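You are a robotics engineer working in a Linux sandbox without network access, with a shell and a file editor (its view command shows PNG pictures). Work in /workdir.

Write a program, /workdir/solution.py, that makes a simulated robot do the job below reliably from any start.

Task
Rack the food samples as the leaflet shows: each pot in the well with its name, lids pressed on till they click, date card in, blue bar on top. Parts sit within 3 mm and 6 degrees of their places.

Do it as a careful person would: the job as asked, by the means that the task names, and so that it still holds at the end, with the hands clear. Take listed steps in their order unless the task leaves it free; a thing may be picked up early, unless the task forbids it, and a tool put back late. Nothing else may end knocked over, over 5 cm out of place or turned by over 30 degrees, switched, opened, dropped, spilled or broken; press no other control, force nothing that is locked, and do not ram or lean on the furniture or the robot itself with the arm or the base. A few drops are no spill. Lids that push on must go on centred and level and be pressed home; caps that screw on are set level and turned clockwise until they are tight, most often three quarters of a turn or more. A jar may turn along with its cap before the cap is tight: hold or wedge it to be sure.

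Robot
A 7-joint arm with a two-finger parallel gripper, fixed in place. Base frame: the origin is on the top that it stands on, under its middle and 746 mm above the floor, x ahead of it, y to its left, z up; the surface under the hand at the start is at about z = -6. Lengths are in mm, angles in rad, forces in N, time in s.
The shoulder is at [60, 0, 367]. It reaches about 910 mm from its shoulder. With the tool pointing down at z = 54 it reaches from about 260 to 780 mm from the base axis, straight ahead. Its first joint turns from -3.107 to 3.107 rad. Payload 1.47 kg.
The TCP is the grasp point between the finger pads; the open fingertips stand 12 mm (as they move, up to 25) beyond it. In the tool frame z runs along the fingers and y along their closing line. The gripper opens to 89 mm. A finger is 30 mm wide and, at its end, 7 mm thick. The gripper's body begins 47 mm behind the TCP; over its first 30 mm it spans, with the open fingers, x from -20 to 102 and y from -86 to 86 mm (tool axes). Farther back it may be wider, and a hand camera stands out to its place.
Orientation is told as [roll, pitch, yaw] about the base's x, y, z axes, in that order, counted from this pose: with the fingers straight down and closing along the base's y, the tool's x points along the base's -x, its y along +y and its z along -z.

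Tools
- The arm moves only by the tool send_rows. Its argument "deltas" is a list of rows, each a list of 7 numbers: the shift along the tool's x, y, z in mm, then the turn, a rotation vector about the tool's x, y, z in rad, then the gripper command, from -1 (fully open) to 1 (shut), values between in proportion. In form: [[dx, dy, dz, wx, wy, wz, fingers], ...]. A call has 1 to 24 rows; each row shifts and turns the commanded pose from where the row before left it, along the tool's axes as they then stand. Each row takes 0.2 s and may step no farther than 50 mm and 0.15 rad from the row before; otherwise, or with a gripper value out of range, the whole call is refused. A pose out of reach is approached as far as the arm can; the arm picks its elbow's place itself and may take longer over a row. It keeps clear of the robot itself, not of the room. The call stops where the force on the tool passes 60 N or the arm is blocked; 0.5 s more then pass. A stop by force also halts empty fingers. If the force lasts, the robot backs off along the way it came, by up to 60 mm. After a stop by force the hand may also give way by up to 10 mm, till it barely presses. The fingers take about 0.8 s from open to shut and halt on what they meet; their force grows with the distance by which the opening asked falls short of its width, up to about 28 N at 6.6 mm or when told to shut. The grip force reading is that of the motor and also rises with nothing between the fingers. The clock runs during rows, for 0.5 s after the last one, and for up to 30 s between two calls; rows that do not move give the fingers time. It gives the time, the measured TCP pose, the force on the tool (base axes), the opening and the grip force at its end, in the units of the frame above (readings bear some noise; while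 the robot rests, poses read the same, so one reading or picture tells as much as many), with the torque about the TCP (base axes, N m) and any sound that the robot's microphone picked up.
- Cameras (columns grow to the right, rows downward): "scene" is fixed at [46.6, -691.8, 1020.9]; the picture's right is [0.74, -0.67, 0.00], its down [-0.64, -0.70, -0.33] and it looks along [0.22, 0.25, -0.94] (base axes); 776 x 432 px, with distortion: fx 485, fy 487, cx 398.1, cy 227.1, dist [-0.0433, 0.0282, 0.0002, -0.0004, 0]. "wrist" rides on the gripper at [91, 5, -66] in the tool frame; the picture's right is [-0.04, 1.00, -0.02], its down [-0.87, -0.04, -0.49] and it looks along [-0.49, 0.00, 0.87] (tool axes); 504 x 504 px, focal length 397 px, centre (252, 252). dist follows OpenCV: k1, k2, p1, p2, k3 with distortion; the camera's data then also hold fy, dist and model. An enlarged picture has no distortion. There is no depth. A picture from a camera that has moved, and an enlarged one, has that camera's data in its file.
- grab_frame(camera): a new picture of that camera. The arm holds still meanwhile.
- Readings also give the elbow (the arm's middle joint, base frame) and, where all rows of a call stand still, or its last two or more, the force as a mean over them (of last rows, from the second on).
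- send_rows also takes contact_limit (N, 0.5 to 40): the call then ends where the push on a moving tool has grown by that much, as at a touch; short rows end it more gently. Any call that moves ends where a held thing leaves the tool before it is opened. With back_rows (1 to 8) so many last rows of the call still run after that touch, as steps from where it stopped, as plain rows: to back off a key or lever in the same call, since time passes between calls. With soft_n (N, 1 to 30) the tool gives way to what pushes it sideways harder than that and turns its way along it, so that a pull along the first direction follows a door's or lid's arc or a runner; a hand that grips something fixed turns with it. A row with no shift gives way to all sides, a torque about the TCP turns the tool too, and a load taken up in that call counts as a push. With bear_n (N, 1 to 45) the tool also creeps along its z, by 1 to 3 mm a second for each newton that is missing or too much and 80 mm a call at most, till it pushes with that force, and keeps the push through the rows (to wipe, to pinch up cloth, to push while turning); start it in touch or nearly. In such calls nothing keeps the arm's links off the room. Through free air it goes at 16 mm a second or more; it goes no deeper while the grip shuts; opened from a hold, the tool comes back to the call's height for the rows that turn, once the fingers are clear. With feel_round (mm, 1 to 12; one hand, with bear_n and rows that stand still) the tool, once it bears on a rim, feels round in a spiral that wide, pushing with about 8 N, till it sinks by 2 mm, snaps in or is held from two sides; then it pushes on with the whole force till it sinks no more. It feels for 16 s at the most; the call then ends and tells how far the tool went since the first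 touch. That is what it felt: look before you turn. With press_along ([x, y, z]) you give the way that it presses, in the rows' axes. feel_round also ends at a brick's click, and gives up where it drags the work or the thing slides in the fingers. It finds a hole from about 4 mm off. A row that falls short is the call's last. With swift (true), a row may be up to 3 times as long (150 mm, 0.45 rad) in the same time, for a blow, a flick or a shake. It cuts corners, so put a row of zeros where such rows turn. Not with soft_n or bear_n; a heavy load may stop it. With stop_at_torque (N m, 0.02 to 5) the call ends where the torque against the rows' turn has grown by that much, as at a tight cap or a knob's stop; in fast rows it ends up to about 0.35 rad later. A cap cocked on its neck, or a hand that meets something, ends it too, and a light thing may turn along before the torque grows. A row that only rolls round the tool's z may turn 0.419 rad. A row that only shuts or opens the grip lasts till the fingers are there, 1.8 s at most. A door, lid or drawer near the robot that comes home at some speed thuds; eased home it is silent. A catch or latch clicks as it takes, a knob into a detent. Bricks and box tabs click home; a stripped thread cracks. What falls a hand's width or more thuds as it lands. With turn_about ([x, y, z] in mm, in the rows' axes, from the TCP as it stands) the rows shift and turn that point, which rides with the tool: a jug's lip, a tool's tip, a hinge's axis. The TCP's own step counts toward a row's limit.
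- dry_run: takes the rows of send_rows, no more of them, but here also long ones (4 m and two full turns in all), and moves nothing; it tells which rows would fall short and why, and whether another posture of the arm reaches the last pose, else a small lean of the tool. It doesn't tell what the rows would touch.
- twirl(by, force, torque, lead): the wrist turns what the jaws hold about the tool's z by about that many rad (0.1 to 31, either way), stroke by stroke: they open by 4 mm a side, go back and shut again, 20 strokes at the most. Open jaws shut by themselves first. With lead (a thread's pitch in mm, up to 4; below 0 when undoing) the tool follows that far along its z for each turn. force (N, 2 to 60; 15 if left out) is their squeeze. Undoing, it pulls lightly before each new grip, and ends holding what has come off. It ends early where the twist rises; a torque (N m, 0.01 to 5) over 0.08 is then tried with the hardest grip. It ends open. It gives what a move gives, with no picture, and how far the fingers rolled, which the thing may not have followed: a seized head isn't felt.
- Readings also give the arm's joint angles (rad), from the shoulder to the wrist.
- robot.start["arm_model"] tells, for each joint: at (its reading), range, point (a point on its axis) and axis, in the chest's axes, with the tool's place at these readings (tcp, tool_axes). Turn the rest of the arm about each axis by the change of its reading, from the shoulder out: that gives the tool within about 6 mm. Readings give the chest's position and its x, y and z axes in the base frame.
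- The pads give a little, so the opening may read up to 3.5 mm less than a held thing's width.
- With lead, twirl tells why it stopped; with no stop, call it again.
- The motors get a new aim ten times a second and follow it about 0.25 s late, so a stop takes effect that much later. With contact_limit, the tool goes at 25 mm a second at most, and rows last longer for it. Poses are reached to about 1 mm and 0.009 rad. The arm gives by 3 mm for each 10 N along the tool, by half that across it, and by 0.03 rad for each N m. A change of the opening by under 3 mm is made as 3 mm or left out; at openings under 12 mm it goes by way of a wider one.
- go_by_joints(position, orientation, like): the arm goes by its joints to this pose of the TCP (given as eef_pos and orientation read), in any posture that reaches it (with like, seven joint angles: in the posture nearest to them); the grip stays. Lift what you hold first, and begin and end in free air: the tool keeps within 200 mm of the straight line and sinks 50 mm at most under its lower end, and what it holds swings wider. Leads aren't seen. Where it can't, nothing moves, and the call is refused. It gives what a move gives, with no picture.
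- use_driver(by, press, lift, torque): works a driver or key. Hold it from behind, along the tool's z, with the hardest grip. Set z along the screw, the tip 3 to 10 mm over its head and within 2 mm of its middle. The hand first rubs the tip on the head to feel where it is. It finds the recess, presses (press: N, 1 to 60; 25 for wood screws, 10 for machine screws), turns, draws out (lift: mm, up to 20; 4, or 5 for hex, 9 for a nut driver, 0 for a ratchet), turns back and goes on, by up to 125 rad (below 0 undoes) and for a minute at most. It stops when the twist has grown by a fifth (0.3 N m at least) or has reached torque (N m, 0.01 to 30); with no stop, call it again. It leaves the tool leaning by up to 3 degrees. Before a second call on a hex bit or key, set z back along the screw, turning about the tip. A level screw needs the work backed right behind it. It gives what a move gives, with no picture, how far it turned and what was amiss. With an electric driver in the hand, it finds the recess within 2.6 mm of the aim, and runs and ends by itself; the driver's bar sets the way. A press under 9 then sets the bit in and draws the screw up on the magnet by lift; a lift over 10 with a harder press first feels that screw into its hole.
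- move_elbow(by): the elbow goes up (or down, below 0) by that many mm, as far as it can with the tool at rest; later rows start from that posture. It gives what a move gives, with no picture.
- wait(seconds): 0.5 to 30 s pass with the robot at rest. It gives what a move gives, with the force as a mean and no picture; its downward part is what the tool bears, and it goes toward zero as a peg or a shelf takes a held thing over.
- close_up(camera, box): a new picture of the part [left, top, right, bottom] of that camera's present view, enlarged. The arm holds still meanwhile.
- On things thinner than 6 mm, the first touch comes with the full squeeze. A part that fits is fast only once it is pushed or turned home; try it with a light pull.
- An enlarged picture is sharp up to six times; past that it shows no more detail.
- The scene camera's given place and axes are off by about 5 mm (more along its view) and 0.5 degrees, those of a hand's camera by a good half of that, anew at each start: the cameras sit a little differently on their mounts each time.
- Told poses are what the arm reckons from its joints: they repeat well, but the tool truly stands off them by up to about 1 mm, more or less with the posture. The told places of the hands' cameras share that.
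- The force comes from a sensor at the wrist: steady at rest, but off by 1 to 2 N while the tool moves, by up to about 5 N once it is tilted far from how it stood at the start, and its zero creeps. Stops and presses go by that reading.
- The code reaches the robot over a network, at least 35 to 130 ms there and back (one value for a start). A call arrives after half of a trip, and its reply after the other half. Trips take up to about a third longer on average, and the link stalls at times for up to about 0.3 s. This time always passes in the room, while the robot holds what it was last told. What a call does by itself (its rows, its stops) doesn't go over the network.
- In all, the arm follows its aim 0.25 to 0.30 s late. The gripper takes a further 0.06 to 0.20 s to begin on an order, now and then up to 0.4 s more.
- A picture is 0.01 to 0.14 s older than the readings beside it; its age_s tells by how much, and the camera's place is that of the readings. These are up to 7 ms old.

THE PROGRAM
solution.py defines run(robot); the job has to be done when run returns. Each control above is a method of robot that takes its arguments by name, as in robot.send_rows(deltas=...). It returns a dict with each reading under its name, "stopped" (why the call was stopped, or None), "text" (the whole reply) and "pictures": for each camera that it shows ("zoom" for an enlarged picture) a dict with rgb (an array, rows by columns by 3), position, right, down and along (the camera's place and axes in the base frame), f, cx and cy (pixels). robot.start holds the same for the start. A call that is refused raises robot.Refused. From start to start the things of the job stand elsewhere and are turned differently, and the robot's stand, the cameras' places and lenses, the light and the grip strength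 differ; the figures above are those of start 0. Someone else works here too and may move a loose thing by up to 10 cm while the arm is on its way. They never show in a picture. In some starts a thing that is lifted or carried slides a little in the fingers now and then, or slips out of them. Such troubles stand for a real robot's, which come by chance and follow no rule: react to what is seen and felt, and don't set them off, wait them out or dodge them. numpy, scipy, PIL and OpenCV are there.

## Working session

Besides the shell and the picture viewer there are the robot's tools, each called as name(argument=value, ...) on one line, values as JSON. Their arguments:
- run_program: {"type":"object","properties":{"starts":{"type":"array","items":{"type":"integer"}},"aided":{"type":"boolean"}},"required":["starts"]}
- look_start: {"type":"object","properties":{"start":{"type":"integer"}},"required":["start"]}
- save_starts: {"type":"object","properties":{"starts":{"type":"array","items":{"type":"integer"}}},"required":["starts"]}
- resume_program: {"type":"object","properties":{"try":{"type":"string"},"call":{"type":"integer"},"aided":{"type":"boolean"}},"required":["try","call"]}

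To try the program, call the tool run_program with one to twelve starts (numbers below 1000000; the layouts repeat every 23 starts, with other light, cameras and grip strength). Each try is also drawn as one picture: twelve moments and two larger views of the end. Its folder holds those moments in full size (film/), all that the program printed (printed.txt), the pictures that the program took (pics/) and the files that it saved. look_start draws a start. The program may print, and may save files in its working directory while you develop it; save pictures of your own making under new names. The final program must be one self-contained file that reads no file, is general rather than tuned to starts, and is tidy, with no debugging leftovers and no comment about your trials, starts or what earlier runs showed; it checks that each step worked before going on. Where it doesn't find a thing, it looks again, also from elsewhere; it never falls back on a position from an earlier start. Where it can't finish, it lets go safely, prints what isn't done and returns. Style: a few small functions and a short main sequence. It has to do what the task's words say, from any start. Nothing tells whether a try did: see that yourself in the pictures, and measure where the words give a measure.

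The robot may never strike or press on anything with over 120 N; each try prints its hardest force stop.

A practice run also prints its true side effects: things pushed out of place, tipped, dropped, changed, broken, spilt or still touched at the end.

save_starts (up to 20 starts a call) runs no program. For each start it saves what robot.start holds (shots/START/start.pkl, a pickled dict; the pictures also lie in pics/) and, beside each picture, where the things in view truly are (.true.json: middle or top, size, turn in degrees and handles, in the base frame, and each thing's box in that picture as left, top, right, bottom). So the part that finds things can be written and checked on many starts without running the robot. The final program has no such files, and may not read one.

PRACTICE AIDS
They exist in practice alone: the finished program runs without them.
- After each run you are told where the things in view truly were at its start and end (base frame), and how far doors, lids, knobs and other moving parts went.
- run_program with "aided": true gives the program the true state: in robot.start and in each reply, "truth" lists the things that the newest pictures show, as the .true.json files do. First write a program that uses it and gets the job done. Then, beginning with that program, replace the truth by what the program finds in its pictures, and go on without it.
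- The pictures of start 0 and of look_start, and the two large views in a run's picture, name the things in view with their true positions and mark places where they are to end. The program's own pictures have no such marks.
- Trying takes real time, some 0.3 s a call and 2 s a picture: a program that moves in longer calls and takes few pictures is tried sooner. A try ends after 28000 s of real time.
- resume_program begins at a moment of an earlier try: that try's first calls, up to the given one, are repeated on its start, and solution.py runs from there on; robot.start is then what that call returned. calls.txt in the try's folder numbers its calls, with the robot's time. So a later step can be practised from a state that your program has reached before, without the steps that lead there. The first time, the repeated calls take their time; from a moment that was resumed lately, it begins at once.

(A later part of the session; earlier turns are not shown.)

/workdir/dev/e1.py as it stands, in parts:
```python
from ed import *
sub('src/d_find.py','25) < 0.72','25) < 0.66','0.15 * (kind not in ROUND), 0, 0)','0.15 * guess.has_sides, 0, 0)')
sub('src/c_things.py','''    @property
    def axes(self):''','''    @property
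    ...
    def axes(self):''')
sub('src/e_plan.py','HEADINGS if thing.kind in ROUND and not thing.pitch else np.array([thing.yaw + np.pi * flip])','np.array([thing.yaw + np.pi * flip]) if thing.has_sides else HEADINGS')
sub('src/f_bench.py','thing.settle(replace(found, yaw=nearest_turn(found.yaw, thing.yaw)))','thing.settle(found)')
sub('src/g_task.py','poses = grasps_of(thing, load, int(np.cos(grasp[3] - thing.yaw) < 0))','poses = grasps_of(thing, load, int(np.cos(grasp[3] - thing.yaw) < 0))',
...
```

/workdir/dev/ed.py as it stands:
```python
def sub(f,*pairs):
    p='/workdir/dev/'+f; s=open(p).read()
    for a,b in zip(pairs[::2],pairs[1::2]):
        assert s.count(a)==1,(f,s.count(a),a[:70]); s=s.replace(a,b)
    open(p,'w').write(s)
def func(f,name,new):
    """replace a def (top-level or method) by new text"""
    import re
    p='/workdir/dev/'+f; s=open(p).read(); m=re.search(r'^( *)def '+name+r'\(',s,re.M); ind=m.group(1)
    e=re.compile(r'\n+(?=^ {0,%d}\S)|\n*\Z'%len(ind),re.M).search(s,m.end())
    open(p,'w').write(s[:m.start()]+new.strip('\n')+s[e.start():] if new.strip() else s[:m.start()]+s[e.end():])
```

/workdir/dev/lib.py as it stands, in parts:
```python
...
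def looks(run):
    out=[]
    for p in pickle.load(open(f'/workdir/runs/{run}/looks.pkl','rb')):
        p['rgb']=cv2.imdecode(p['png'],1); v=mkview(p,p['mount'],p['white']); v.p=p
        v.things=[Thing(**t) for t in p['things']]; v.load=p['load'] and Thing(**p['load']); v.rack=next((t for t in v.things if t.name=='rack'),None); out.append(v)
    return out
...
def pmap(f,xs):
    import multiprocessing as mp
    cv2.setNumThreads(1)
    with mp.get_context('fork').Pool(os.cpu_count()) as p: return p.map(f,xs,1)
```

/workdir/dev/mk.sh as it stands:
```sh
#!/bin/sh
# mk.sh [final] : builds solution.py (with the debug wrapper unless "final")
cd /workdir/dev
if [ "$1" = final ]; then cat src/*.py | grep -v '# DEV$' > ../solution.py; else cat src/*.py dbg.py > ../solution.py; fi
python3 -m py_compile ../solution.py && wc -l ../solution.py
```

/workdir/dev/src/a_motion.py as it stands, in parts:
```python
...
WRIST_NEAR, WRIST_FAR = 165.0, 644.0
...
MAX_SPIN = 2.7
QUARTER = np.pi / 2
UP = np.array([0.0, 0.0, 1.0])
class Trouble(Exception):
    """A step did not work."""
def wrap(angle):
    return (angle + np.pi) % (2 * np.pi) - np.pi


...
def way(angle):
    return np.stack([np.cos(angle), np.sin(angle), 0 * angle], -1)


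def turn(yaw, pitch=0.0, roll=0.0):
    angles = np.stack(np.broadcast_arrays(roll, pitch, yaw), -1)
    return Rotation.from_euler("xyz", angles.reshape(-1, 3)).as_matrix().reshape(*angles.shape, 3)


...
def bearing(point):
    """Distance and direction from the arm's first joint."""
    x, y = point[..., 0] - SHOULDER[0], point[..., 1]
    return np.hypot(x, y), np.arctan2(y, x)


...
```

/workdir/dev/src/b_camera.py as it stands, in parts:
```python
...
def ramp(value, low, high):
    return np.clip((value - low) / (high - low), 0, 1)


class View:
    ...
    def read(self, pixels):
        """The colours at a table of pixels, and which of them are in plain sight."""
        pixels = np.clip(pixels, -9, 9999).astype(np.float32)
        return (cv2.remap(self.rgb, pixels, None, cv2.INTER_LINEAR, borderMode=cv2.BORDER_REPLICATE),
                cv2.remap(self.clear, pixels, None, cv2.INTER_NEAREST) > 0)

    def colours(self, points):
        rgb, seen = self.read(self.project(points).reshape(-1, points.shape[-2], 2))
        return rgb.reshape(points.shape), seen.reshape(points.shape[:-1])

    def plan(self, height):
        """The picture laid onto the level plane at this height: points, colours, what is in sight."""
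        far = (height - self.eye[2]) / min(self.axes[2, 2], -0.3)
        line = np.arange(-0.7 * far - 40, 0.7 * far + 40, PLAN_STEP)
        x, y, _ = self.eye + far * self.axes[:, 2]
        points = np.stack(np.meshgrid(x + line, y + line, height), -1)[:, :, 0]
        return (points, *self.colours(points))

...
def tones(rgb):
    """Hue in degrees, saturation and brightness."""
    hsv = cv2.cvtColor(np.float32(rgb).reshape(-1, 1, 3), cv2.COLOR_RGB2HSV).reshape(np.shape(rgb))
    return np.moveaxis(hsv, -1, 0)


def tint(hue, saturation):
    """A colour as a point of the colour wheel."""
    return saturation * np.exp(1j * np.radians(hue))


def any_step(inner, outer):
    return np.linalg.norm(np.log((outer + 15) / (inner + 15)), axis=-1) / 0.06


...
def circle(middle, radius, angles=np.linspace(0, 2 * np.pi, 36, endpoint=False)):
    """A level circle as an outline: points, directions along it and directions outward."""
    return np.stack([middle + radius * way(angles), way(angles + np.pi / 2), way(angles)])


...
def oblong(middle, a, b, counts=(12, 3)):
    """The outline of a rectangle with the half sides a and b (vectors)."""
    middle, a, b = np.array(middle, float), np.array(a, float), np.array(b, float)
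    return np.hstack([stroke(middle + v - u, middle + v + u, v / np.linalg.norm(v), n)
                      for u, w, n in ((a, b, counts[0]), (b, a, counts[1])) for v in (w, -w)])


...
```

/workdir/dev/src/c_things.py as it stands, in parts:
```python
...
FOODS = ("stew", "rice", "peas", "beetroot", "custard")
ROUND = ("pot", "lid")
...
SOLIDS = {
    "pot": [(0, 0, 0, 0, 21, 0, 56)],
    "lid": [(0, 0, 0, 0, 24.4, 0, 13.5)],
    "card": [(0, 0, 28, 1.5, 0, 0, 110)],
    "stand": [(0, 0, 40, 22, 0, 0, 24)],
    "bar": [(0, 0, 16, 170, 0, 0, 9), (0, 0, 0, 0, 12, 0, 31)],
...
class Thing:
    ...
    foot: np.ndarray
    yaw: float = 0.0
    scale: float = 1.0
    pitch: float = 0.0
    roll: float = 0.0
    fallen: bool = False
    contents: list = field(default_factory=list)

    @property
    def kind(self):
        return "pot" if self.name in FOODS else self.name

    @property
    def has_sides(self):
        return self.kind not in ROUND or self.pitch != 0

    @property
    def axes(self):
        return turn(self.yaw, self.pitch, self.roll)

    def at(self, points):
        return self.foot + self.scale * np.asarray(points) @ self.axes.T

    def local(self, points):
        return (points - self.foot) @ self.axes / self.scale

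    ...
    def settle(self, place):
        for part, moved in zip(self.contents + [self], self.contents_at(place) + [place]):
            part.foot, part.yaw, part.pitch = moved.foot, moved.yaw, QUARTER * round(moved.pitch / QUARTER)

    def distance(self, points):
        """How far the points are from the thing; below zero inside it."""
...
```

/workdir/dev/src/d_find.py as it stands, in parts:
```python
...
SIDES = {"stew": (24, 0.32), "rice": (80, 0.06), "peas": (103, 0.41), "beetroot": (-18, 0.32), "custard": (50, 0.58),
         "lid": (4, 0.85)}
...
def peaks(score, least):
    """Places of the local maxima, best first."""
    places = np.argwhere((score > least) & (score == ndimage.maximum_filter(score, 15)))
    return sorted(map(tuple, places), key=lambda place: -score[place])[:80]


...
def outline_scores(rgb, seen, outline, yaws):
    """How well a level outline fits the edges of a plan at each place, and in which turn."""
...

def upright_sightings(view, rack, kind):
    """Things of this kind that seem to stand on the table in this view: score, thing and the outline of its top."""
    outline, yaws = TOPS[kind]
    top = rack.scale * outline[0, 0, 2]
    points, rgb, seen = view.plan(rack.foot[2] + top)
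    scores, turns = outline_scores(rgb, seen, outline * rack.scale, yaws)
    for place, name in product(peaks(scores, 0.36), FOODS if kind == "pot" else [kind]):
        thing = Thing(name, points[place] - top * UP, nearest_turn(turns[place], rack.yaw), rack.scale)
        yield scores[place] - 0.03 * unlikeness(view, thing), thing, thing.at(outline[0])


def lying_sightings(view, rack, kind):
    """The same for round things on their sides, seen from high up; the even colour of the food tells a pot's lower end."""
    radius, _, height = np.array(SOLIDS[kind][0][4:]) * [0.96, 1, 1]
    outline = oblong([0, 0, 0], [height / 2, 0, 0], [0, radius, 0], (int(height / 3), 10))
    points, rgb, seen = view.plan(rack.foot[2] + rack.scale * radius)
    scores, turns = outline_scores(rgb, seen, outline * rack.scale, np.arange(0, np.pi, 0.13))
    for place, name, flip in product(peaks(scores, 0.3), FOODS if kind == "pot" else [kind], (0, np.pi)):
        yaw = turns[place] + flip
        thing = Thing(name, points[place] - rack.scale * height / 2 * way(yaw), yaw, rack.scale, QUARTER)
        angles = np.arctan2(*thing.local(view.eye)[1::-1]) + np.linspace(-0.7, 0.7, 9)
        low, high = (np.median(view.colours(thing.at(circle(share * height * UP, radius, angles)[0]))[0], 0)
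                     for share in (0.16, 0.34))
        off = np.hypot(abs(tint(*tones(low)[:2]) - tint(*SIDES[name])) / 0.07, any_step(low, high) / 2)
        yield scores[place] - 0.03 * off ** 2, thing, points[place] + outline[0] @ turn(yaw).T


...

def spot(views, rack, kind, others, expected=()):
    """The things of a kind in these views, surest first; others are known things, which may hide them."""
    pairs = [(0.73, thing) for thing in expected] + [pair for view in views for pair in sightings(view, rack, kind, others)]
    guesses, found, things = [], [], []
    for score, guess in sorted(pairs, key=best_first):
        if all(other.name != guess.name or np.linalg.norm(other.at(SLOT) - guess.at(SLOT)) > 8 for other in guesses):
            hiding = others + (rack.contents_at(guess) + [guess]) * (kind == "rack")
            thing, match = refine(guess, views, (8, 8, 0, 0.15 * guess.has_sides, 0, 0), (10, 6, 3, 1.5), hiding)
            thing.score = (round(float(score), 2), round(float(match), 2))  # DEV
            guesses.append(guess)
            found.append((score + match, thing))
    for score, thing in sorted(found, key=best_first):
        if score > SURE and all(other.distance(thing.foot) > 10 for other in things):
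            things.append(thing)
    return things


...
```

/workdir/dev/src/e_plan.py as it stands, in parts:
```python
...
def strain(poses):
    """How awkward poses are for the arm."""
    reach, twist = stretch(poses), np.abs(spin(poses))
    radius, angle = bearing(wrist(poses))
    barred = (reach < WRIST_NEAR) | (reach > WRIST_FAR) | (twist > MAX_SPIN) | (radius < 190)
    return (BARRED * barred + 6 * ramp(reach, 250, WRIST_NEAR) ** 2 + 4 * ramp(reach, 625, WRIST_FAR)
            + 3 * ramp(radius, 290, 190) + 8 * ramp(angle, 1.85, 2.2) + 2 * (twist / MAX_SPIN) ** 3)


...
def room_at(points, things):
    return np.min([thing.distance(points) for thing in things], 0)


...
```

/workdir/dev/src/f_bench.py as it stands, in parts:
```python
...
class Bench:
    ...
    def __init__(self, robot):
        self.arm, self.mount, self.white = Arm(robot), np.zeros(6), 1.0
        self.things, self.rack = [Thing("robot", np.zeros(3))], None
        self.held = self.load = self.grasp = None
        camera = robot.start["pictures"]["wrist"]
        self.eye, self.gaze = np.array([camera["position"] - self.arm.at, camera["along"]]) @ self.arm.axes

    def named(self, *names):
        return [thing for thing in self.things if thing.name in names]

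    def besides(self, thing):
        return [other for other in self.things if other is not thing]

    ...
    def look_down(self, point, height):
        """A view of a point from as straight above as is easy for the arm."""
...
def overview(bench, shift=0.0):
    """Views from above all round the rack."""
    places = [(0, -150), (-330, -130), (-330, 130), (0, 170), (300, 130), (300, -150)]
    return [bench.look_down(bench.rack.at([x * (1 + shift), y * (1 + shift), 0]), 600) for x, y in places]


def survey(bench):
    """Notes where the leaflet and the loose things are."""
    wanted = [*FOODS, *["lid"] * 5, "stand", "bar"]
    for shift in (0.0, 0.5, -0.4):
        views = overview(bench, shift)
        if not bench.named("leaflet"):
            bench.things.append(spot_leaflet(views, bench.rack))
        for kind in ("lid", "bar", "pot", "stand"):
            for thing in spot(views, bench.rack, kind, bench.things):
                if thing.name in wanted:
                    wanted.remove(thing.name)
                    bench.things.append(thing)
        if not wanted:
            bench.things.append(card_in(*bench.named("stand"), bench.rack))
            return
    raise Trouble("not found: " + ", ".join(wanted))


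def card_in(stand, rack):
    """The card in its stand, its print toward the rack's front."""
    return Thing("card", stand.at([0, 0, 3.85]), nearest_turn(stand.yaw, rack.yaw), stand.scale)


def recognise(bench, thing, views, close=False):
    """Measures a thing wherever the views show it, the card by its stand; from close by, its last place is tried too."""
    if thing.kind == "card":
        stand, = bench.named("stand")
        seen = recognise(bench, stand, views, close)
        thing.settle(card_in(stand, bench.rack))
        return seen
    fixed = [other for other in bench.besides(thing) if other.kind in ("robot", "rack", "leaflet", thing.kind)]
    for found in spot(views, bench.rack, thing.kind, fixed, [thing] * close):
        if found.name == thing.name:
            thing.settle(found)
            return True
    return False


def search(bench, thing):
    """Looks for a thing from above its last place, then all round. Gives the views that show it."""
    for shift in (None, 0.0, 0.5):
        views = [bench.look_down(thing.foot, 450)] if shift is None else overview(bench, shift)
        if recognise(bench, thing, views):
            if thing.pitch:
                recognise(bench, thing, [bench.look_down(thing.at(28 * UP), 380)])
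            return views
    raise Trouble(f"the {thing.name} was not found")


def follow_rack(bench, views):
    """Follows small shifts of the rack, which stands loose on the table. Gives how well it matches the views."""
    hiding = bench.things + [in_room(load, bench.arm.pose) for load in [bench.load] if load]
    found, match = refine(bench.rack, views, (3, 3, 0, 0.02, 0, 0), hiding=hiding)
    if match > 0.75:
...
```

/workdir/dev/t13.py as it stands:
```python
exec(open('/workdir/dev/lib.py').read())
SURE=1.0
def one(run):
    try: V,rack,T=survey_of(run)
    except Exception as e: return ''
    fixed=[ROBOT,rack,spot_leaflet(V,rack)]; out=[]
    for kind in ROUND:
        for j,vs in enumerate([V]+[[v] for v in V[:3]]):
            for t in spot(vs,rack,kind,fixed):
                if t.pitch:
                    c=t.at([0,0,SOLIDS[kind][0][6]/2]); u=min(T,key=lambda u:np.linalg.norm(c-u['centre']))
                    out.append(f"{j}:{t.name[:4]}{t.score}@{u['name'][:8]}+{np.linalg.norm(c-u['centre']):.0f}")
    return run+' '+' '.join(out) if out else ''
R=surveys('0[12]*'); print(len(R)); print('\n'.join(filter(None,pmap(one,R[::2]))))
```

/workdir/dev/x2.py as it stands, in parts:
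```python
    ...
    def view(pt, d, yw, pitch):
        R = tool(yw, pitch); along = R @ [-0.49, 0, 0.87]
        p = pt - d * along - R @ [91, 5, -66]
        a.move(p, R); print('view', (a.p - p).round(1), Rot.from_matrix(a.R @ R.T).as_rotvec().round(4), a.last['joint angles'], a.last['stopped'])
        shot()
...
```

```bash
cd /workdir/dev
python3 - <<'E'
exec(open('ed.py').read())
func('src/d_find.py','lying_sightings','''
def lying_sightings(view, rack, kind, earlier):
    """The same for round things that have fallen on their sides since some earlier views.

    The even colour of the food tells a pot's lower end.
    """
    radius, _, height = np.array(SOLIDS[kind][0][4:]) * [0.96, 1, 1]
    outline = oblong([0, 0, 0], [height / 2, 0, 0], [0, radius, 0], (int(height / 3), 10))
    points, rgb, seen = view.plan(rack.foot[2] + rack.scale * radius)
    scores, turns = outline_scores(rgb, seen, outline * rack.scale, np.arange(0, np.pi, 0.13))
    for place, name, flip in product(peaks(scores, 0.3), FOODS if kind == "pot" else [kind], (0, np.pi)):
        yaw = turns[place] + flip
        thing = Thing(name, points[place] - rack.scale * height / 2 * way(yaw), yaw, rack.scale, QUARTER)
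        angles = np.arctan2(*thing.local(view.eye)[1::-1]) + np.linspace(-0.7, 0.7, 9)
        bands = thing.at([circle(share * height * UP, radius, angles)[0] for share in (0.16, 0.34)])
        low, high = np.median(view.colours(bands)[0], 1)
        off = np.hypot(abs(tint(*tones(low)[:2]) - tint(*SIDES[name])) / 0.07, any_step(low, high) / 2)
        if off < 4 and has_changed(bands[0], low, earlier):
            yield scores[place] - 0.03 * off ** 2, thing, points[place] + outline[0] @ turn(yaw).T


def has_changed(points, colour, earlier):
    """Whether these points had another colour in all the earlier views that show them."""
    steps = [any_step(np.median(rgb, 0), colour) for rgb, seen in (view.colours(points) for view in earlier) if seen.all()]
    return min(steps, default=0) > 3
''')
func('src/d_find.py','sightings','''
def sightings(view, rack, kind, others, earlier):
    """The likely sightings that are in plain sight and on no known thing, each with its score."""
    lying = lying_sightings(view, rack, kind, earlier) if earlier and kind in ROUND else []
    for score, thing, top in (*upright_sightings(view, rack, kind), *lying):
        if (score > 0.28 and view.colours(top)[1].mean() > (0.7 if kind in ("bar", "rack") else 0.5)
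                and all(other.distance(np.linspace(top.mean(0), view.eye, 80)).min() > 4 for other in others)):
            yield score, thing
''')
sub('src/d_find.py','def spot(views, rack, kind, others, expected=()):','def spot(views, rack, kind, others, expected=(), earlier=()):',
'''    pairs = [(0.73, thing) for thing in expected] + [pair for view in views for pair in sightings(view, rack, kind, others)]
''','''    pairs = [(0.73, thing) for thing in expected]
    pairs += [pair for view in views for pair in sightings(view, rack, kind, others, earlier)]
''')
sub('src/f_bench.py','fixed, [thing] * close):','fixed, [thing] * close, bench.earlier * (not close)):',
'''self.things, self.rack = [Thing("robot", np.zeros(3))], None''','''self.things, self.rack, self.earlier = [Thing("robot", np.zeros(3))], None, []''',
'''        views = overview(bench, shift)
        if not bench.named''','''        views = overview(bench, shift)
        bench.earlier += views
        if not bench.named''',
'''        if recognise(bench, thing, views):
            if thing.pitch:
                recognise(bench, thing, [bench.look_down(thing.at(28 * UP), 380)])
            return views
''','''        if recognise(bench, thing, views):
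            if not thing.pitch or recognise(bench, thing, [bench.look_down(thing.at(20 * UP), 380)]):
                return views
''')
E
cat > t14.py <<'E'
exec(open('/workdir/dev/lib.py').read())
def one(run):
    Ls=looks(run); E=[v for v in Ls if v.rack][:6]; tp=[];fp=[];miss=0;n=0
    for i,v in enumerate(Ls):
        if not v.rack or v in E or v.load or v.eye[2]<330: continue
        n+=1
        if n>12: break
        fixed=[t for t in v.things if t.kind in('robot','rack','leaflet')]
        us=[u for u in v.p['truth'] if 45<u.get('tilt',0)<135 and v.colours(np.array([[u['centre']]],float))[1].all()]
        for kind in ROUND:
            for t in spot([v],v.rack,kind,fixed+[o for o in v.things if o.kind==kind and o.foot[2]>v.rack.foot[2]+5 and not o.pitch],earlier=E):
                if t.pitch:
                    c=t.at([0,0,SOLIDS[kind][0][6]/2]); u=min(v.p['truth'],key=lambda u:np.linalg.norm(c-u['centre'])); d=np.linalg.norm(c-u['centre'])
                    if u in us and d<20 and t.name in u['name']: tp.append(sum(t.score)); us.remove(u)
                    else: fp.append((round(sum(t.score),2),i,t.name[:4],u['name'][:7],round(d)))
        miss+=len(us)
    return f"{run} views {n} tp {len(tp)} {np.percentile(tp or [0],[0,25,50])} miss {miss} fp {len(fp)} {sorted(fp)[::-1][:3]}"
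print('\n'.join(pmap(one,sys.argv[1:])))
E
time python3 t14.py 024_start9 024_start4 019_start6 022_start6 023_start6 022_start15 023_start5 022_start21 | cut -c1-250
```

```text
024_start9 views 11 tp 19 [1.3  1.37 1.46] miss 3 fp 13 [(1.32, 27, 'stew', 'custard', 554), (1.32, 27, 'cust', 'stew sa', 16), (1.32, 21, 'rice', 'sample ', 85)]
024_start4 views 13 tp 25 [1.35 1.51 1.64] miss 0 fp 5 [(1.33, 25, 'rice', 'pot lid', 109), (1.26, 26, 'rice', 'sample ', 69), (1.26, 25, 'rice', 'rice sa', 104)]
019_start6 views 13 tp 4 [1.51 1.52 1.52] miss 0 fp 8 [(1.35, 29, 'rice', 'rice sa', 51), (1.26, 41, 'rice', 'pot lid', 90), (1.22, 35, 'rice', 'pot lid', 92)]
022_start6 views 13 tp 4 [1.3  1.36 1.39] miss 1 fp 18 [(1.34, 36, 'cust', 'custard', 192), (1.33, 27, 'cust', 'stew sa', 200), (1.31, 31, 'stew', 'beetroo', 7)]
023_start6 views 13 tp 3 [1.34 1.36 1.38] miss 0 fp 15 [(1.34, 33, 'cust', 'beetroo', 81), (1.32, 40, 'cust', 'custard', 511), (1.29, 37, 'stew', 'pot lid', 311)]
022_start15 views 4 tp 0 [0. 0. 0.] miss 0 fp 4 [(1.38, 35, 'rice', 'keeper ', 41), (1.33, 36, 'rice', 'custard', 63), (1.3, 35, 'rice', 'custard', 62)]
023_start5 views 2 tp 0 [0. 0. 0.] miss 0 fp 3 [(1.3, 59, 'rice', 'beetroo', 45), (1.25, 52, 'rice', 'keeper ', 62), (1.21, 59, 'cust', 'card st', 45)]
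022_start21 views 8 tp 0 [0. 0. 0.] miss 0 fp 6 [(1.31, 64, 'rice', 'beetroo', 42), (1.28, 57, 'stew', 'keeper ', 383), (1.25, 51, 'stew', 'card st', 17)]
real	0m48.610s
user	1m32.375s
sys	0m1.296s
```

```bash
cd /workdir/dev && python3 - <<'E'
s=open('t14.py').read()
s=s.replace("def one(run):","""def feat(v,t):
    r,_,h=np.array(SOLIDS[t.kind][0][4:])*[.96,1,1]; a=np.arctan2(*t.local(v.eye)[1::-1])
    low=np.median(v.colours(t.at(circle(.16*h*UP,r,a+np.linspace(-.7,.7,9))[0]))[0],0)
    zs=np.linspace(.1,.5,5)[:,None]*h*UP
    G=[(r+6)*way(a+s*QUARTER)+zs for s in(-1,1)]+[circle(-7*UP,r,a+np.pi*(t.local(v.eye)[2]<0)+np.linspace(-.5,.5,5))[0]]
    st=np.sort(any_step(np.median(v.colours(t.at(G))[0],1),low))
    return round(float(st[0]),1),round(float(st[1]),1)
def one(run):""")
s=s.replace("tp.append(sum(t.score))","tp.append(feat(v,t))").replace("fp.append((round","fp.append((*feat(v,t),round").replace("{np.percentile(tp or [0],[0,25,50])}","{sorted(tp)[:3]}")
open('t15.py','w').write(s)
E
time python3 t15.py 024_start9 024_start4 019_start6 022_start6 023_start6 022_start15 023_start5 022_start21 | tr -d "'," | cut -c1-250
```

```text
024_start9 views 11 tp 19 [(0.2 6.8) (3.7 7.3) (3.9 5.0)] miss 3 fp 13 [(11.7 12.9 1.23 17 cust custard 33) (11.7 12.8 1.32 27 cust stew sa 16) (10.8 11.7 1.25 29 cust custard 32)]
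024_start4 views 13 tp 25 [(0.8 9.0) (4.7 8.4) (6.1 6.3)] miss 0 fp 5 [(7.0 10.5 1.2 22 rice rice sa 110) (6.7 7.1 1.26 25 rice rice sa 104) (2.7 6.0 1.33 25 rice pot lid 109)]
019_start6 views 13 tp 4 [(5.5 8.8) (5.5 9.5) (5.6 8.5)] miss 0 fp 8 [(10.7 19.8 1.15 43 stew card st 20) (6.8 13.7 1.21 29 rice card st 66) (6.1 8.4 1.35 29 rice rice sa 51)]
022_start6 views 13 tp 4 [(6.1 12.0) (6.3 8.7) (6.8 9.6)] miss 1 fp 18 [(9.3 14.9 1.19 32 stew pot lid 313) (8.4 13.8 1.33 27 cust stew sa 200) (8.2 15.4 1.15 29 rice stew sa 48)]
023_start6 views 13 tp 3 [(5.0 6.8) (5.1 6.6) (5.8 6.5)] miss 0 fp 15 [(15.9 35.4 1.19 31 rice stew sa 57) (7.8 11.2 1.24 36 rice rice sa 51) (7.7 9.5 1.17 37 rice pot lid 297)]
022_start15 views 4 tp 0 [] miss 0 fp 4 [(7.4 21.7 1.3 35 rice custard 62) (6.3 9.7 1.33 36 rice custard 63) (1.6 9.2 1.27 53 cust keeper  41)]
023_start5 views 2 tp 0 [] miss 0 fp 3 [(2.6 13.7 1.3 59 rice beetroo 45) (2.4 14.1 1.25 52 rice keeper  62) (0.7 7.1 1.21 59 cust card st 45)]
022_start21 views 8 tp 0 [] miss 0 fp 6 [(9.9 14.8 1.25 51 stew card st 17) (4.2 15.0 1.19 57 stew date ca 40) (1.7 24.8 1.21 51 stew beetroo 65)]
real	0m51.737s
user	1m37.139s
sys	0m1.697s
```

```bash
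cd /workdir/dev && python3 - <<'E'
exec(open('ed.py').read())
func('src/f_bench.py','recognise','''
def candidates(bench, thing, views, close=False):
    """Where the views seem to show a thing, surest first. From close by its last place is tried, from afar its side."""
    others = bench.besides(thing)
    fixed = [other for other in others if other.kind in ("robot", "rack", "leaflet", thing.kind)]
    return [found for found in spot(views, bench.rack, thing.kind, fixed, [thing] * close, bench.earlier * (not close))
            if found.name == thing.name and (not found.pitch or room_at(found.middle, others) > 14)]


def recognise(bench, thing, views, close=False):
    """Measures a thing wherever the views show it, the card by its stand."""
    if thing.kind == "card":
        stand, = bench.named("stand")
        seen = recognise(bench, stand, views, close)
        thing.settle(card_in(stand, bench.rack))
        return seen
    found = candidates(bench, thing, views, close)
    if found:
        thing.settle(found[0])
    return bool(found)
''')
func('src/f_bench.py','search','''
def search(bench, thing):
    """Looks for a thing from above its last place, then all round. Gives the views that show it."""
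    views = [bench.look_down(thing.foot, 450)]
    if recognise(bench, thing, views) and not thing.pitch:
        return views
    for shift in (0.0, 0.5):
        views += overview(bench, shift)
        if recognise(bench, thing, views):
            if thing.pitch:
                views = [bench.look_down(guess.middle, 380) for guess in candidates(bench, thing, views)[:3]]
            if not thing.pitch or recognise(bench, thing, views):
                return views
    raise Trouble(f"the {thing.name} was not found")
''')
sub('src/c_things.py','''    def at(self, points):''','''    @property
    def middle(self):
        return self.at(SOLIDS[self.kind][0][6] / 2 * UP)

    def at(self, points):''')
sub('src/e_plan.py','''    barred = (reach < WRIST_NEAR)''','''    askew = np.abs(wrap(angle - bearing(poses)[1]))
    barred = (reach < WRIST_NEAR)''','''8 * ramp(angle, 1.85, 2.2) + 2 * (twist / MAX_SPIN) ** 3)''','''8 * ramp(angle, 1.85, 2.2) + 12 * ramp(askew, 0.35, 0.8)
            + 2 * (twist / MAX_SPIN) ** 3)''')
E
cat > t16.py <<'E'
exec(open('/workdir/dev/lib.py').read())
class B(Bench):
    def __init__(s): pass
def one(c):
    run,idx,names=c; Ls=looks(run); V=[Ls[i] for i in idx]; b=B(); b.earlier=[v for v in Ls if v.rack][:6]; b.rack=V[0].rack; b.things=V[0].things; out=[]
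    T=[u for v in V for u in v.p['truth']]
    for name in names:
        t=b.named(name)[-1]
        out.append(name[:4]+' '+' '.join(f"{'L' if f.pitch else 'U'}{sum(f.score):.2f}@{min(np.linalg.norm(f.middle-u['centre']) for u in T if name in u['name']):.0f}" for f in candidates(b,t,V)[:3]))
    return run+' '+' | '.join(out)
print('\n'.join(pmap(one,[('024_start9',range(26,32),FOODS),('024_start4',range(25,32),FOODS+('lid',)),('019_start6',range(54,61),['beetroot']),('022_start6',range(29,36),['beetroot']),('023_start6',range(32,39),['custard'])])))
E
time python3 t16.py
```

```text
024_start9 stew L1.48@1 L1.32@644 L1.29@686 | rice L1.65@2 | peas L1.59@1 | beet L1.41@1 U1.33@441 U1.32@387 | cust L1.63@1 L1.30@703 L1.19@569
024_start4 stew L1.63@2 | rice L1.72@1 L1.22@103 | peas L1.68@2 | beet L1.51@1 U1.23@449 | cust L1.85@1 | lid L1.51@1
019_start6 beet L1.46@2
022_start6 beet 
023_start6 cust L1.42@2
real	1m16.263s
user	2m24.345s
sys	0m2.015s
```

```bash
cd /workdir/dev && sed -i 's/room_at(found.middle, others) > 14/room_at(found.middle, others) > 9/' src/f_bench.py && ./mk.sh && python3 smoke.py | tail -5
```

```text
1414 ../solution.py
smoke done
```

run_program(starts=[6,12,8,10,11,13,14,17,19,20], aided=true)

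```text
start 6: the program ran to its end; ended at 611 s after 358 calls; force stops 0; side effects: none; picture: runs/025_start6/film.png
truly, at the start (base frame, mm): sample rack middle [237.0, -252.0, 44.0], turned -96.0 degrees; stew sample pot middle [426.0, -89.0, 28.0], turned 170.0 degrees; rice sample pot middle [478.0, -8.0, 28.0], turned 13.0 degrees; peas sample pot middle [424.0, 86.0, 28.0], turned -63.0 degrees; beetroot sample pot middle [179.0, 42.0, 28.0], turned -109.0 degrees; date card middle [346.0, -331.0, 59.0], turned -84.0 degrees; keeper bar middle [131.0, -202.0, 15.0], turned -104.0 degrees; pot lid middle [81.0, -449.0, 6.0], turned -81.0 degrees; pot lid middle [151.0, -478.0, 6.0], turned 0.0 degrees; pot lid middle [-10.0, -569.0, 6.0], turned -121.0 degrees; pot lid middle [51.0, -266.0, 6.0], turned 68.0 degrees; pot lid middle [340.0, -465.0, 6.0], turned 144.0 degrees; leaflet middle [544.0, -320.0, 134.0], turned -105.0 degrees; card stand middle [343.0, -332.0, 12.0], turned -84.0 degrees
truly, at the end (base frame, mm): sample rack middle [238.0, -252.0, 44.0], turned -96.0 degrees; stew sample pot middle [254.0, -135.0, 39.0], turned 43.0 degrees; rice sample pot middle [245.0, -193.0, 39.0], turned -62.0 degrees; peas sample pot middle [238.0, -252.0, 39.0], turned -175.0 degrees; beetroot sample pot middle [233.0, -310.0, 39.0], turned 154.0 degrees; custard sample pot middle [226.0, -368.0, 39.0], turned 91.0 degrees; date card middle [282.0, -258.0, 66.0], turned -96.0 degrees; keeper bar middle [239.0, -253.0, 86.0], turned -97.0 degrees; pot lid middle [254.0, -135.0, 63.0], turned -133.0 degrees; pot lid middle [233.0, -310.0, 63.0], turned -21.0 degrees; pot lid middle [245.0, -193.0, 63.0], turned -127.0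 degrees; pot lid middle [226.0, -368.0, 63.0], turned -18.0 degrees; pot lid middle [238.0, -252.0, 63.0], turned -147.0 degrees; card stand middle [343.0, -332.0, 12.0], turned -84.0 degrees; leaflet middle [544.0, -320.0, 134.0], turned -105.0 degrees

start 12: the program ran to its end; ended at 540 s after 330 calls; force stops 0; side effects: none; picture: runs/025_start12/film.png
truly, at the start (base frame, mm): sample rack middle [294.0, 318.0, 41.0], turned -1.0 degrees; stew sample pot middle [-8.0, 273.0, 25.0], turned -145.0 degrees; rice sample pot middle [198.0, 451.0, 25.0], turned 133.0 degrees; peas sample pot middle [89.0, 424.0, 25.0], turned 167.0 degrees; beetroot sample pot middle [302.0, 77.0, 25.0], turned 88.0 degrees; custard sample pot middle [-66.0, 367.0, 25.0], turned -116.0 degrees; date card middle [358.0, 517.0, 54.0], turned 14.0 degrees; keeper bar middle [255.0, 193.0, 14.0], turned 14.0 degrees; pot lid middle [586.0, 272.0, 6.0], turned 141.0 degrees; pot lid middle [694.0, 245.0, 6.0], turned -151.0 degrees; pot lid middle [600.0, 187.0, 6.0], turned -68.0 degrees; pot lid middle [662.0, 357.0, 6.0], turned -161.0 degrees; pot lid middle [496.0, 540.0, 6.0], turned -41.0 degrees; leaflet middle [210.0, 645.0, 123.0], turned 4.0 degrees
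truly, at the end (base frame, mm): sample rack middle [294.0, 318.0, 41.0], turned -1.0 degrees; stew sample pot middle [187.0, 322.0, 36.0], turned 123.0 degrees; rice sample pot middle [241.0, 321.0, 36.0], turned 53.0 degrees; peas sample pot middle [294.0, 321.0, 36.0], turned 77.0 degrees; beetroot sample pot middle [348.0, 320.0, 36.0], turned 73.0 degrees; custard sample pot middle [401.0, 319.0, 36.0], turned 139.0 degrees; date card middle [294.0, 362.0, 61.0], turned -1.0 degrees; keeper bar middle [294.0, 318.0, 78.0], turned 10.0 degrees; pot lid middle [294.0, 321.0, 58.0], turned 81.0 degrees; pot lid middle [348.0, 320.0, 58.0], turned -166.0 degrees; pot lid middle [401.0, 319.0, 58.0], turned -83.0 degrees; pot lid middle [241.0, 321.0, 58.0], turned 168.0 degrees; pot lid middle [187.0, 322.0, 58.0], turned -89.0 degrees; card stand middle [357.0, 520.0, 11.0], turned 14.0 degrees; leaflet middle [210.0, 645.0, 123.0], turned 4.0 degrees

start 8: the program ran to its end; ended at 1207 s after 673 calls; force stops 0; side effects: none; picture: runs/025_start8/film.png
truly, at the start (base frame, mm): sample rack middle [212.0, -384.0, 41.0], turned -92.0 degrees; stew sample pot middle [316.0, -280.0, 25.0], turned -164.0 degrees; rice sample pot middle [349.0, -50.0, 25.0], turned -113.0 degrees; peas sample pot middle [245.0, -121.0, 25.0], turned -75.0 degrees; beetroot sample pot middle [16.0, -421.0, 25.0], turned -119.0 degrees; custard sample pot middle [232.0, -61.0, 25.0], turned 145.0 degrees; date card middle [393.0, -532.0, 55.0], turned -63.0 degrees; keeper bar middle [107.0, -392.0, 14.0], turned -87.0 degrees; pot lid middle [102.0, -612.0, 5.0], turned -141.0 degrees; pot lid middle [175.0, -708.0, 5.0], turned -41.0 degrees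; pot lid middle [37.0, -539.0, 5.0], turned 47.0 degrees; pot lid middle [241.0, -726.0, 5.0], turned -167.0 degrees; pot lid middle [353.0, -672.0, 5.0], turned 23.0 degrees; card stand middle [390.0, -533.0, 10.0], turned -63.0 degrees; leaflet middle [514.0, -275.0, 125.0], turned -81.0 degrees
truly, at the end (base frame, mm): sample rack middle [212.0, -384.0, 41.0], turned -92.0 degrees; stew sample pot middle [217.0, -273.0, 36.0], turned 162.0 degrees; rice sample pot middle [217.0, -328.0, 36.0], turned -148.0 degrees; peas sample pot middle [214.0, -383.0, 36.0], turned 14.0 degrees; beetroot sample pot middle [213.0, -439.0, 36.0], turned -112.0 degrees; custard sample pot middle [211.0, -494.0, 36.0], turned 122.0 degrees; date card middle [254.0, -385.0, 62.0], turned -92.0 degrees; keeper bar middle [213.0, -384.0, 80.0], turned -92.0 degrees; pot lid middle [217.0, -273.0, 59.0], turned -142.0 degrees; pot lid middle [211.0, -494.0, 59.0], turned -59.0 degrees; pot lid middle [217.0, -328.0, 59.0], turned 94.0 degrees; pot lid middle [214.0, -383.0, 59.0], turned 138.0 degrees; pot lid middle [213.0, -439.0, 59.0], turned 35.0 degrees; leaflet middle [514.0, -275.0, 125.0], turned -81.0 degrees; card stand middle [390.0, -533.0, 10.0], turned -63.0 degrees

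start 10: the program ran to its end; ended at 650 s after 406 calls; force stops 1, the hardest at 72 N; side effects: none; picture: runs/025_start10/film.png
truly, at the start (base frame, mm): sample rack middle [466.0, -204.0, 35.0], turned -49.0 degrees; stew sample pot middle [286.0, 156.0, 19.0], turned 114.0 degrees; peas sample pot middle [278.0, -342.0, 19.0], turned 35.0 degrees; beetroot sample pot middle [195.0, -83.0, 19.0], turned -177.0 degrees; custard sample pot middle [179.0, -282.0, 19.0], turned -48.0 degrees; date card middle [656.0, -199.0, 48.0], turned -67.0 degrees; keeper bar middle [343.0, -263.0, 8.0], turned -42.0 degrees; pot lid middle [658.0, -423.0, 0.0], turned -50.0 degrees; pot lid middle [361.0, -379.0, 0.0], turned 57.0 degrees; pot lid middle [584.0, -115.0, 0.0], turned 169.0 degrees; pot lid middle [506.0, -548.0, 0.0], turned 149.0 degrees; pot lid middle [632.0, -488.0, 0.0], turned 151.0 degrees; card stand middle [654.0, -200.0, 5.0], turned -67.0 degrees
truly, at the end (base frame, mm): sample rack middle [467.0, -204.0, 35.0], turned -49.0 degrees; date card middle [501.0, -174.0, 55.0], turned -49.0 degrees; keeper bar middle [468.0, -203.0, 73.0], turned -49.0 degrees; pot lid middle [503.0, -242.0, 52.0], turned -70.0 degrees; pot lid middle [538.0, -284.0, 52.0], turned 112.0 degrees; pot lid middle [466.0, -202.0, 52.0], turned -133.0 degrees; pot lid middle [432.0, -161.0, 52.0], turned 145.0 degrees; pot lid middle [396.0, -121.0, 52.0], turned 177.0 degrees; leaflet middle [618.0, 67.0, 117.0], turned -39.0 degrees; card stand middle [654.0, -200.0, 5.0], turned -67.0 degrees

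start 11: the program ran to its end; ended at 569 s after 350 calls; force stops 0; side effects: none; picture: runs/025_start11/film.png
truly, at the start (base frame, mm): sample rack middle [448.0, 224.0, 38.0], turned 0.0 degrees; stew sample pot middle [231.0, 325.0, 21.0], turned 95.0 degrees; rice sample pot middle [218.0, 66.0, 21.0], turned 12.0 degrees; peas sample pot middle [76.0, 330.0, 21.0], turned 17.0 degrees; beetroot sample pot middle [112.0, 473.0, 21.0], turned -145.0 degrees; custard sample pot middle [344.0, 360.0, 21.0], turned 143.0 degrees; date card middle [495.0, 338.0, 54.0], turned 15.0 degrees; keeper bar middle [456.0, 115.0, 8.0], turned -5.0 degrees; pot lid middle [398.0, 13.0, -1.0], turned 139.0 degrees; pot lid middle [553.0, 1.0, -1.0], turned -138.0 degrees; pot lid middle [766.0, 54.0, -1.0], turned 124.0 degrees; pot lid middle [714.0, 248.0, -1.0], turned 158.0 degrees; pot lid middle [697.0, 78.0, -1.0], turned -124.0 degrees; card stand middle [495.0, 335.0, 5.0], turned 15.0 degrees; leaflet middle [453.0, 511.0, 130.0], turned -8.0 degrees
truly, at the end (base frame, mm): sample rack middle [448.0, 224.0, 38.0], turned 0.0 degrees; date card middle [448.0, 271.0, 61.0], turned 0.0 degrees; keeper bar middle [449.0, 226.0, 81.0], turned 0.0 degrees; pot lid middle [328.0, 228.0, 58.0], turned 140.0 degrees; pot lid middle [568.0, 226.0, 58.0], turned -138.0 degrees; pot lid middle [449.0, 227.0, 58.0], turned 123.0 degrees; pot lid middle [389.0, 228.0, 58.0], turned 142.0 degrees; pot lid middle [508.0, 226.0, 58.0], turned -124.0 degrees; card stand middle [495.0, 335.0, 5.0], turned 15.0 degrees; leaflet middle [453.0, 511.0, 130.0], turned -8.0 degrees

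start 13: the program ran to its end; ended at 692 s after 413 calls; force stops 0; side effects: none; picture: runs/025_start13/film.png
truly, at the start (base frame, mm): sample rack middle [481.0, 11.0, 39.0], turned -51.0 degrees; stew sample pot middle [408.0, 307.0, 21.0], turned -55.0 degrees; rice sample pot middle [185.0, 322.0, 21.0], turned 177.0 degrees; peas sample pot middle [305.0, 201.0, 21.0], turned -57.0 degrees; beetroot sample pot middle [194.0, 146.0, 21.0], turned 23.0 degrees; custard sample pot middle [248.0, 3.0, 21.0], turned -26.0 degrees; date card middle [696.0, 35.0, 54.0], turned -35.0 degrees; keeper bar middle [349.0, -165.0, 8.0], turned -21.0 degrees; pot lid middle [797.0, -209.0, -1.0], turned -131.0 degrees; pot lid middle [515.0, -304.0, -1.0], turned -117.0 degrees; pot lid middle [558.0, 123.0, -1.0], turned -99.0 degrees; pot lid middle [659.0, -149.0, -1.0], turned 43.0 degrees; pot lid middle [846.0, -60.0, -1.0], turned -22.0 degrees; leaflet middle [739.0, 226.0, 133.0], turned -36.0 degrees
truly, at the end (base frame, mm): sample rack middle [482.0, 11.0, 39.0], turned -51.0 degrees; stew sample pot middle [404.0, 107.0, 33.0], turned -151.0 degrees; rice sample pot middle [444.0, 59.0, 33.0], turned -145.0 degrees; peas sample pot middle [483.0, 14.0, 33.0], turned -107.0 degrees; beetroot sample pot middle [521.0, -37.0, 33.0], turned -59.0 degrees; custard sample pot middle [561.0, -82.0, 33.0], turned -91.0 degrees; date card middle [518.0, 41.0, 62.0], turned -51.0 degrees; keeper bar middle [483.0, 12.0, 82.0], turned -51.0 degrees; pot lid middle [483.0, 14.0, 58.0], turned -161.0 degrees; pot lid middle [561.0, -82.0, 58.0], turned -123.0 degrees; pot lid middle [521.0, -37.0, 58.0], turned -150.0 degrees; pot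 lid middle [444.0, 59.0, 58.0], turned 35.0 degrees; pot lid middle [404.0, 107.0, 58.0], turned -89.0 degrees; card stand middle [695.0, 33.0, 4.0], turned -35.0 degrees; leaflet middle [739.0, 226.0, 133.0], turned -36.0 degrees

start 14: the program ran to its end; ended at 615 s after 364 calls; force stops 0; side effects: none; picture: runs/025_start14/film.png
truly, at the start (base frame, mm): sample rack middle [293.0, -312.0, 38.0], turned -89.0 degrees; stew sample pot middle [438.0, -221.0, 22.0], turned 104.0 degrees; rice sample pot middle [518.0, 15.0, 22.0], turned -86.0 degrees; peas sample pot middle [277.0, 141.0, 22.0], turned -96.0 degrees; custard sample pot middle [411.0, -19.0, 22.0], turned -134.0 degrees; date card middle [412.0, -468.0, 52.0], turned -107.0 degrees; keeper bar middle [194.0, -298.0, 10.0], turned -86.0 degrees; pot lid middle [93.0, -479.0, 1.0], turned 28.0 degrees; pot lid middle [268.0, -542.0, 1.0], turned 180.0 degrees; pot lid middle [142.0, -636.0, 1.0], turned -73.0 degrees; pot lid middle [260.0, -686.0, 1.0], turned 55.0 degrees; pot lid middle [443.0, -565.0, 1.0], turned -75.0 degrees; leaflet middle [566.0, -320.0, 124.0], turned -96.0 degrees
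truly, at the end (base frame, mm): sample rack middle [293.0, -313.0, 38.0], turned -89.0 degrees; date card middle [338.0, -313.0, 59.0], turned -89.0 degrees; keeper bar middle [294.0, -312.0, 78.0], turned -89.0 degrees; pot lid middle [297.0, -425.0, 56.0], turned 29.0 degrees; pot lid middle [294.0, -257.0, 56.0], turned 166.0 degrees; pot lid middle [291.0, -199.0, 56.0], turned -72.0 degrees; pot lid middle [296.0, -313.0, 56.0], turned 32.0 degrees; pot lid middle [295.0, -368.0, 56.0], turned -75.0 degrees; card stand middle [409.0, -467.0, 6.0], turned -107.0 degrees; leaflet middle [566.0, -320.0, 124.0], turned -96.0 degrees

start 17: the program ran to its end; ended at 682 s after 440 calls; force stops 0; side effects: none; picture: runs/025_start17/film.png
truly, at the start (base frame, mm): sample rack middle [468.0, 57.0, 32.0], turned -34.0 degrees; stew sample pot middle [88.0, 273.0, 17.0], turned -129.0 degrees; rice sample pot middle [196.0, -69.0, 17.0], turned -2.0 degrees; peas sample pot middle [266.0, 36.0, 17.0], turned -57.0 degrees; beetroot sample pot middle [240.0, 228.0, 17.0], turned -84.0 degrees; custard sample pot middle [347.0, 301.0, 17.0], turned 122.0 degrees; date card middle [580.0, 200.0, 46.0], turned -49.0 degrees; keeper bar middle [425.0, -83.0, 5.0], turned -34.0 degrees; pot lid middle [681.0, -253.0, -3.0], turned 164.0 degrees; pot lid middle [793.0, -194.0, -3.0], turned -61.0 degrees; pot lid middle [661.0, -53.0, -3.0], turned 119.0 degrees; pot lid middle [741.0, 94.0, -3.0], turned -141.0 degrees; pot lid middle [709.0, -130.0, -3.0], turned 155.0 degrees; leaflet middle [595.0, 358.0, 116.0], turned -30.0 degrees; card stand middle [582.0, 202.0, 2.0], turned -49.0 degrees
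truly, at the end (base frame, mm): sample rack middle [469.0, 57.0, 32.0], turned -34.0 degrees; stew sample pot middle [378.0, 118.0, 27.0], turned 33.0 degrees; rice sample pot middle [423.0, 88.0, 27.0], turned -6.0 degrees; peas sample pot middle [469.0, 58.0, 27.0], turned -78.0 degrees; beetroot sample pot middle [514.0, 28.0, 27.0], turned -163.0 degrees; custard sample pot middle [560.0, -3.0, 27.0], turned 42.0 degrees; date card middle [492.0, 91.0, 53.0], turned -33.0 degrees; keeper bar middle [470.0, 58.0, 71.0], turned -34.0 degrees; pot lid middle [514.0, 28.0, 50.0], turned 144.0 degrees; pot lid middle [560.0, -3.0, 50.0], turned -80.0 degrees; pot lid middle [423.0, 88.0, 50.0], turned 102.0 degrees; pot lid middle [378.0, 118.0, 50.0], turned 170.0 degrees; pot lid middle [469.0, 58.0, 50.0], turned 134.0 degrees; card stand middle [582.0, 202.0, 2.0], turned -49.0 degrees; leaflet middle [595.0, 358.0, 116.0], turned -30.0 degrees

start 19: the program ran to its end; ended at 132 s after 78 calls; force stops 0; side effects: none; picture: runs/025_start19/film.png
truly, at the start (base frame, mm): sample rack middle [400.0, -133.0, 39.0], turned -47.0 degrees; stew sample pot middle [272.0, 211.0, 21.0], turned 149.0 degrees; rice sample pot middle [192.0, -309.0, 21.0], turned -8.0 degrees; peas sample pot middle [167.0, -197.0, 21.0], turned -99.0 degrees; beetroot sample pot middle [494.0, -19.0, 21.0], turned -52.0 degrees; custard sample pot middle [199.0, 31.0, 21.0], turned 47.0 degrees; date card middle [570.0, -151.0, 54.0], turned -32.0 degrees; keeper bar middle [323.0, -249.0, 8.0], turned -43.0 degrees; pot lid middle [682.0, -421.0, -1.0], turned 138.0 degrees; pot lid middle [263.0, -429.0, -1.0], turned -115.0 degrees; pot lid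 middle [742.0, -285.0, -1.0], turned -139.0 degrees; pot lid middle [370.0, -436.0, -1.0], turned -108.0 degrees; pot lid middle [592.0, -329.0, -1.0], turned 158.0 degrees; card stand middle [572.0, -149.0, 4.0], turned -32.0 degrees
truly, at the end (base frame, mm): sample rack middle [400.0, -133.0, 39.0], turned -47.0 degrees; stew sample pot middle [272.0, 211.0, 21.0], turned 149.0 degrees; rice sample pot middle [192.0, -309.0, 21.0], turned -8.0 degrees; peas sample pot middle [167.0, -197.0, 21.0], turned -99.0 degrees; beetroot sample pot middle [494.0, -19.0, 21.0], turned -52.0 degrees; custard sample pot middle [199.0, 31.0, 21.0], turned 47.0 degrees; date card middle [570.0, -151.0, 54.0], turned -32.0 degrees; keeper bar middle [323.0, -249.0, 8.0], turned -43.0 degrees; pot lid middle [682.0, -421.0, -1.0], turned 138.0 degrees; pot lid middle [263.0, -429.0, -1.0], turned -115.0 degrees; pot lid middle [742.0, -285.0, -1.0], turned -139.0 degrees; pot lid middle [370.0, -436.0, -1.0], turned -108.0 degrees; pot lid middle [592.0, -329.0, -1.0], turned 158.0 degrees
Stopped: not found: stand. Not done: pots, lids, date card, bar.

start 20: the program ran to its end; ended at 125 s after 78 calls; force stops 0; side effects: none; picture: runs/025_start20/film.png
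truly, at the start (base frame, mm): sample rack middle [440.0, -38.0, 44.0], turned -48.0 degrees; stew sample pot middle [178.0, 163.0, 27.0], turned 178.0 degrees; rice sample pot middle [192.0, 66.0, 27.0], turned -108.0 degrees; peas sample pot middle [262.0, 282.0, 27.0], turned -81.0 degrees; beetroot sample pot middle [313.0, 160.0, 27.0], turned -123.0 degrees; custard sample pot middle [473.0, 141.0, 27.0], turned 92.0 degrees; date card middle [614.0, -65.0, 60.0], turned -51.0 degrees; keeper bar middle [314.0, -136.0, 13.0], turned 144.0 degrees; pot lid middle [472.0, -330.0, 4.0], turned -164.0 degrees; pot lid middle [806.0, -164.0, 4.0], turned 50.0 degrees; pot lid middle [418.0, -409.0, 4.0], turned -118.0 degrees; pot lid middle [657.0, -353.0, 4.0], turned -152.0 degrees; pot lid middle [683.0, -241.0, 4.0], turned -27.0 degrees; card stand middle [616.0, -63.0, 10.0], turned -51.0 degrees
truly, at the end (base frame, mm): sample rack middle [440.0, -38.0, 44.0], turned -48.0 degrees; peas sample pot middle [262.0, 282.0, 27.0], turned -81.0 degrees; beetroot sample pot middle [313.0, 160.0, 27.0], turned -123.0 degrees; custard sample pot middle [473.0, 141.0, 27.0], turned 92.0 degrees; date card middle [614.0, -65.0, 60.0], turned -51.0 degrees; keeper bar middle [314.0, -136.0, 13.0], turned 144.0 degrees; pot lid middle [472.0, -330.0, 4.0], turned -164.0 degrees; pot lid middle [806.0, -164.0, 4.0], turned 50.0 degrees; pot lid middle [418.0, -409.0, 4.0], turned -118.0 degrees; pot lid middle [657.0, -353.0, 4.0], turned -152.0 degrees; pot lid middle [683.0, -241.0, 4.0], turned -27.0 degrees
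Stopped: not found: stand. Not done: pots, lids, date card, bar.
```

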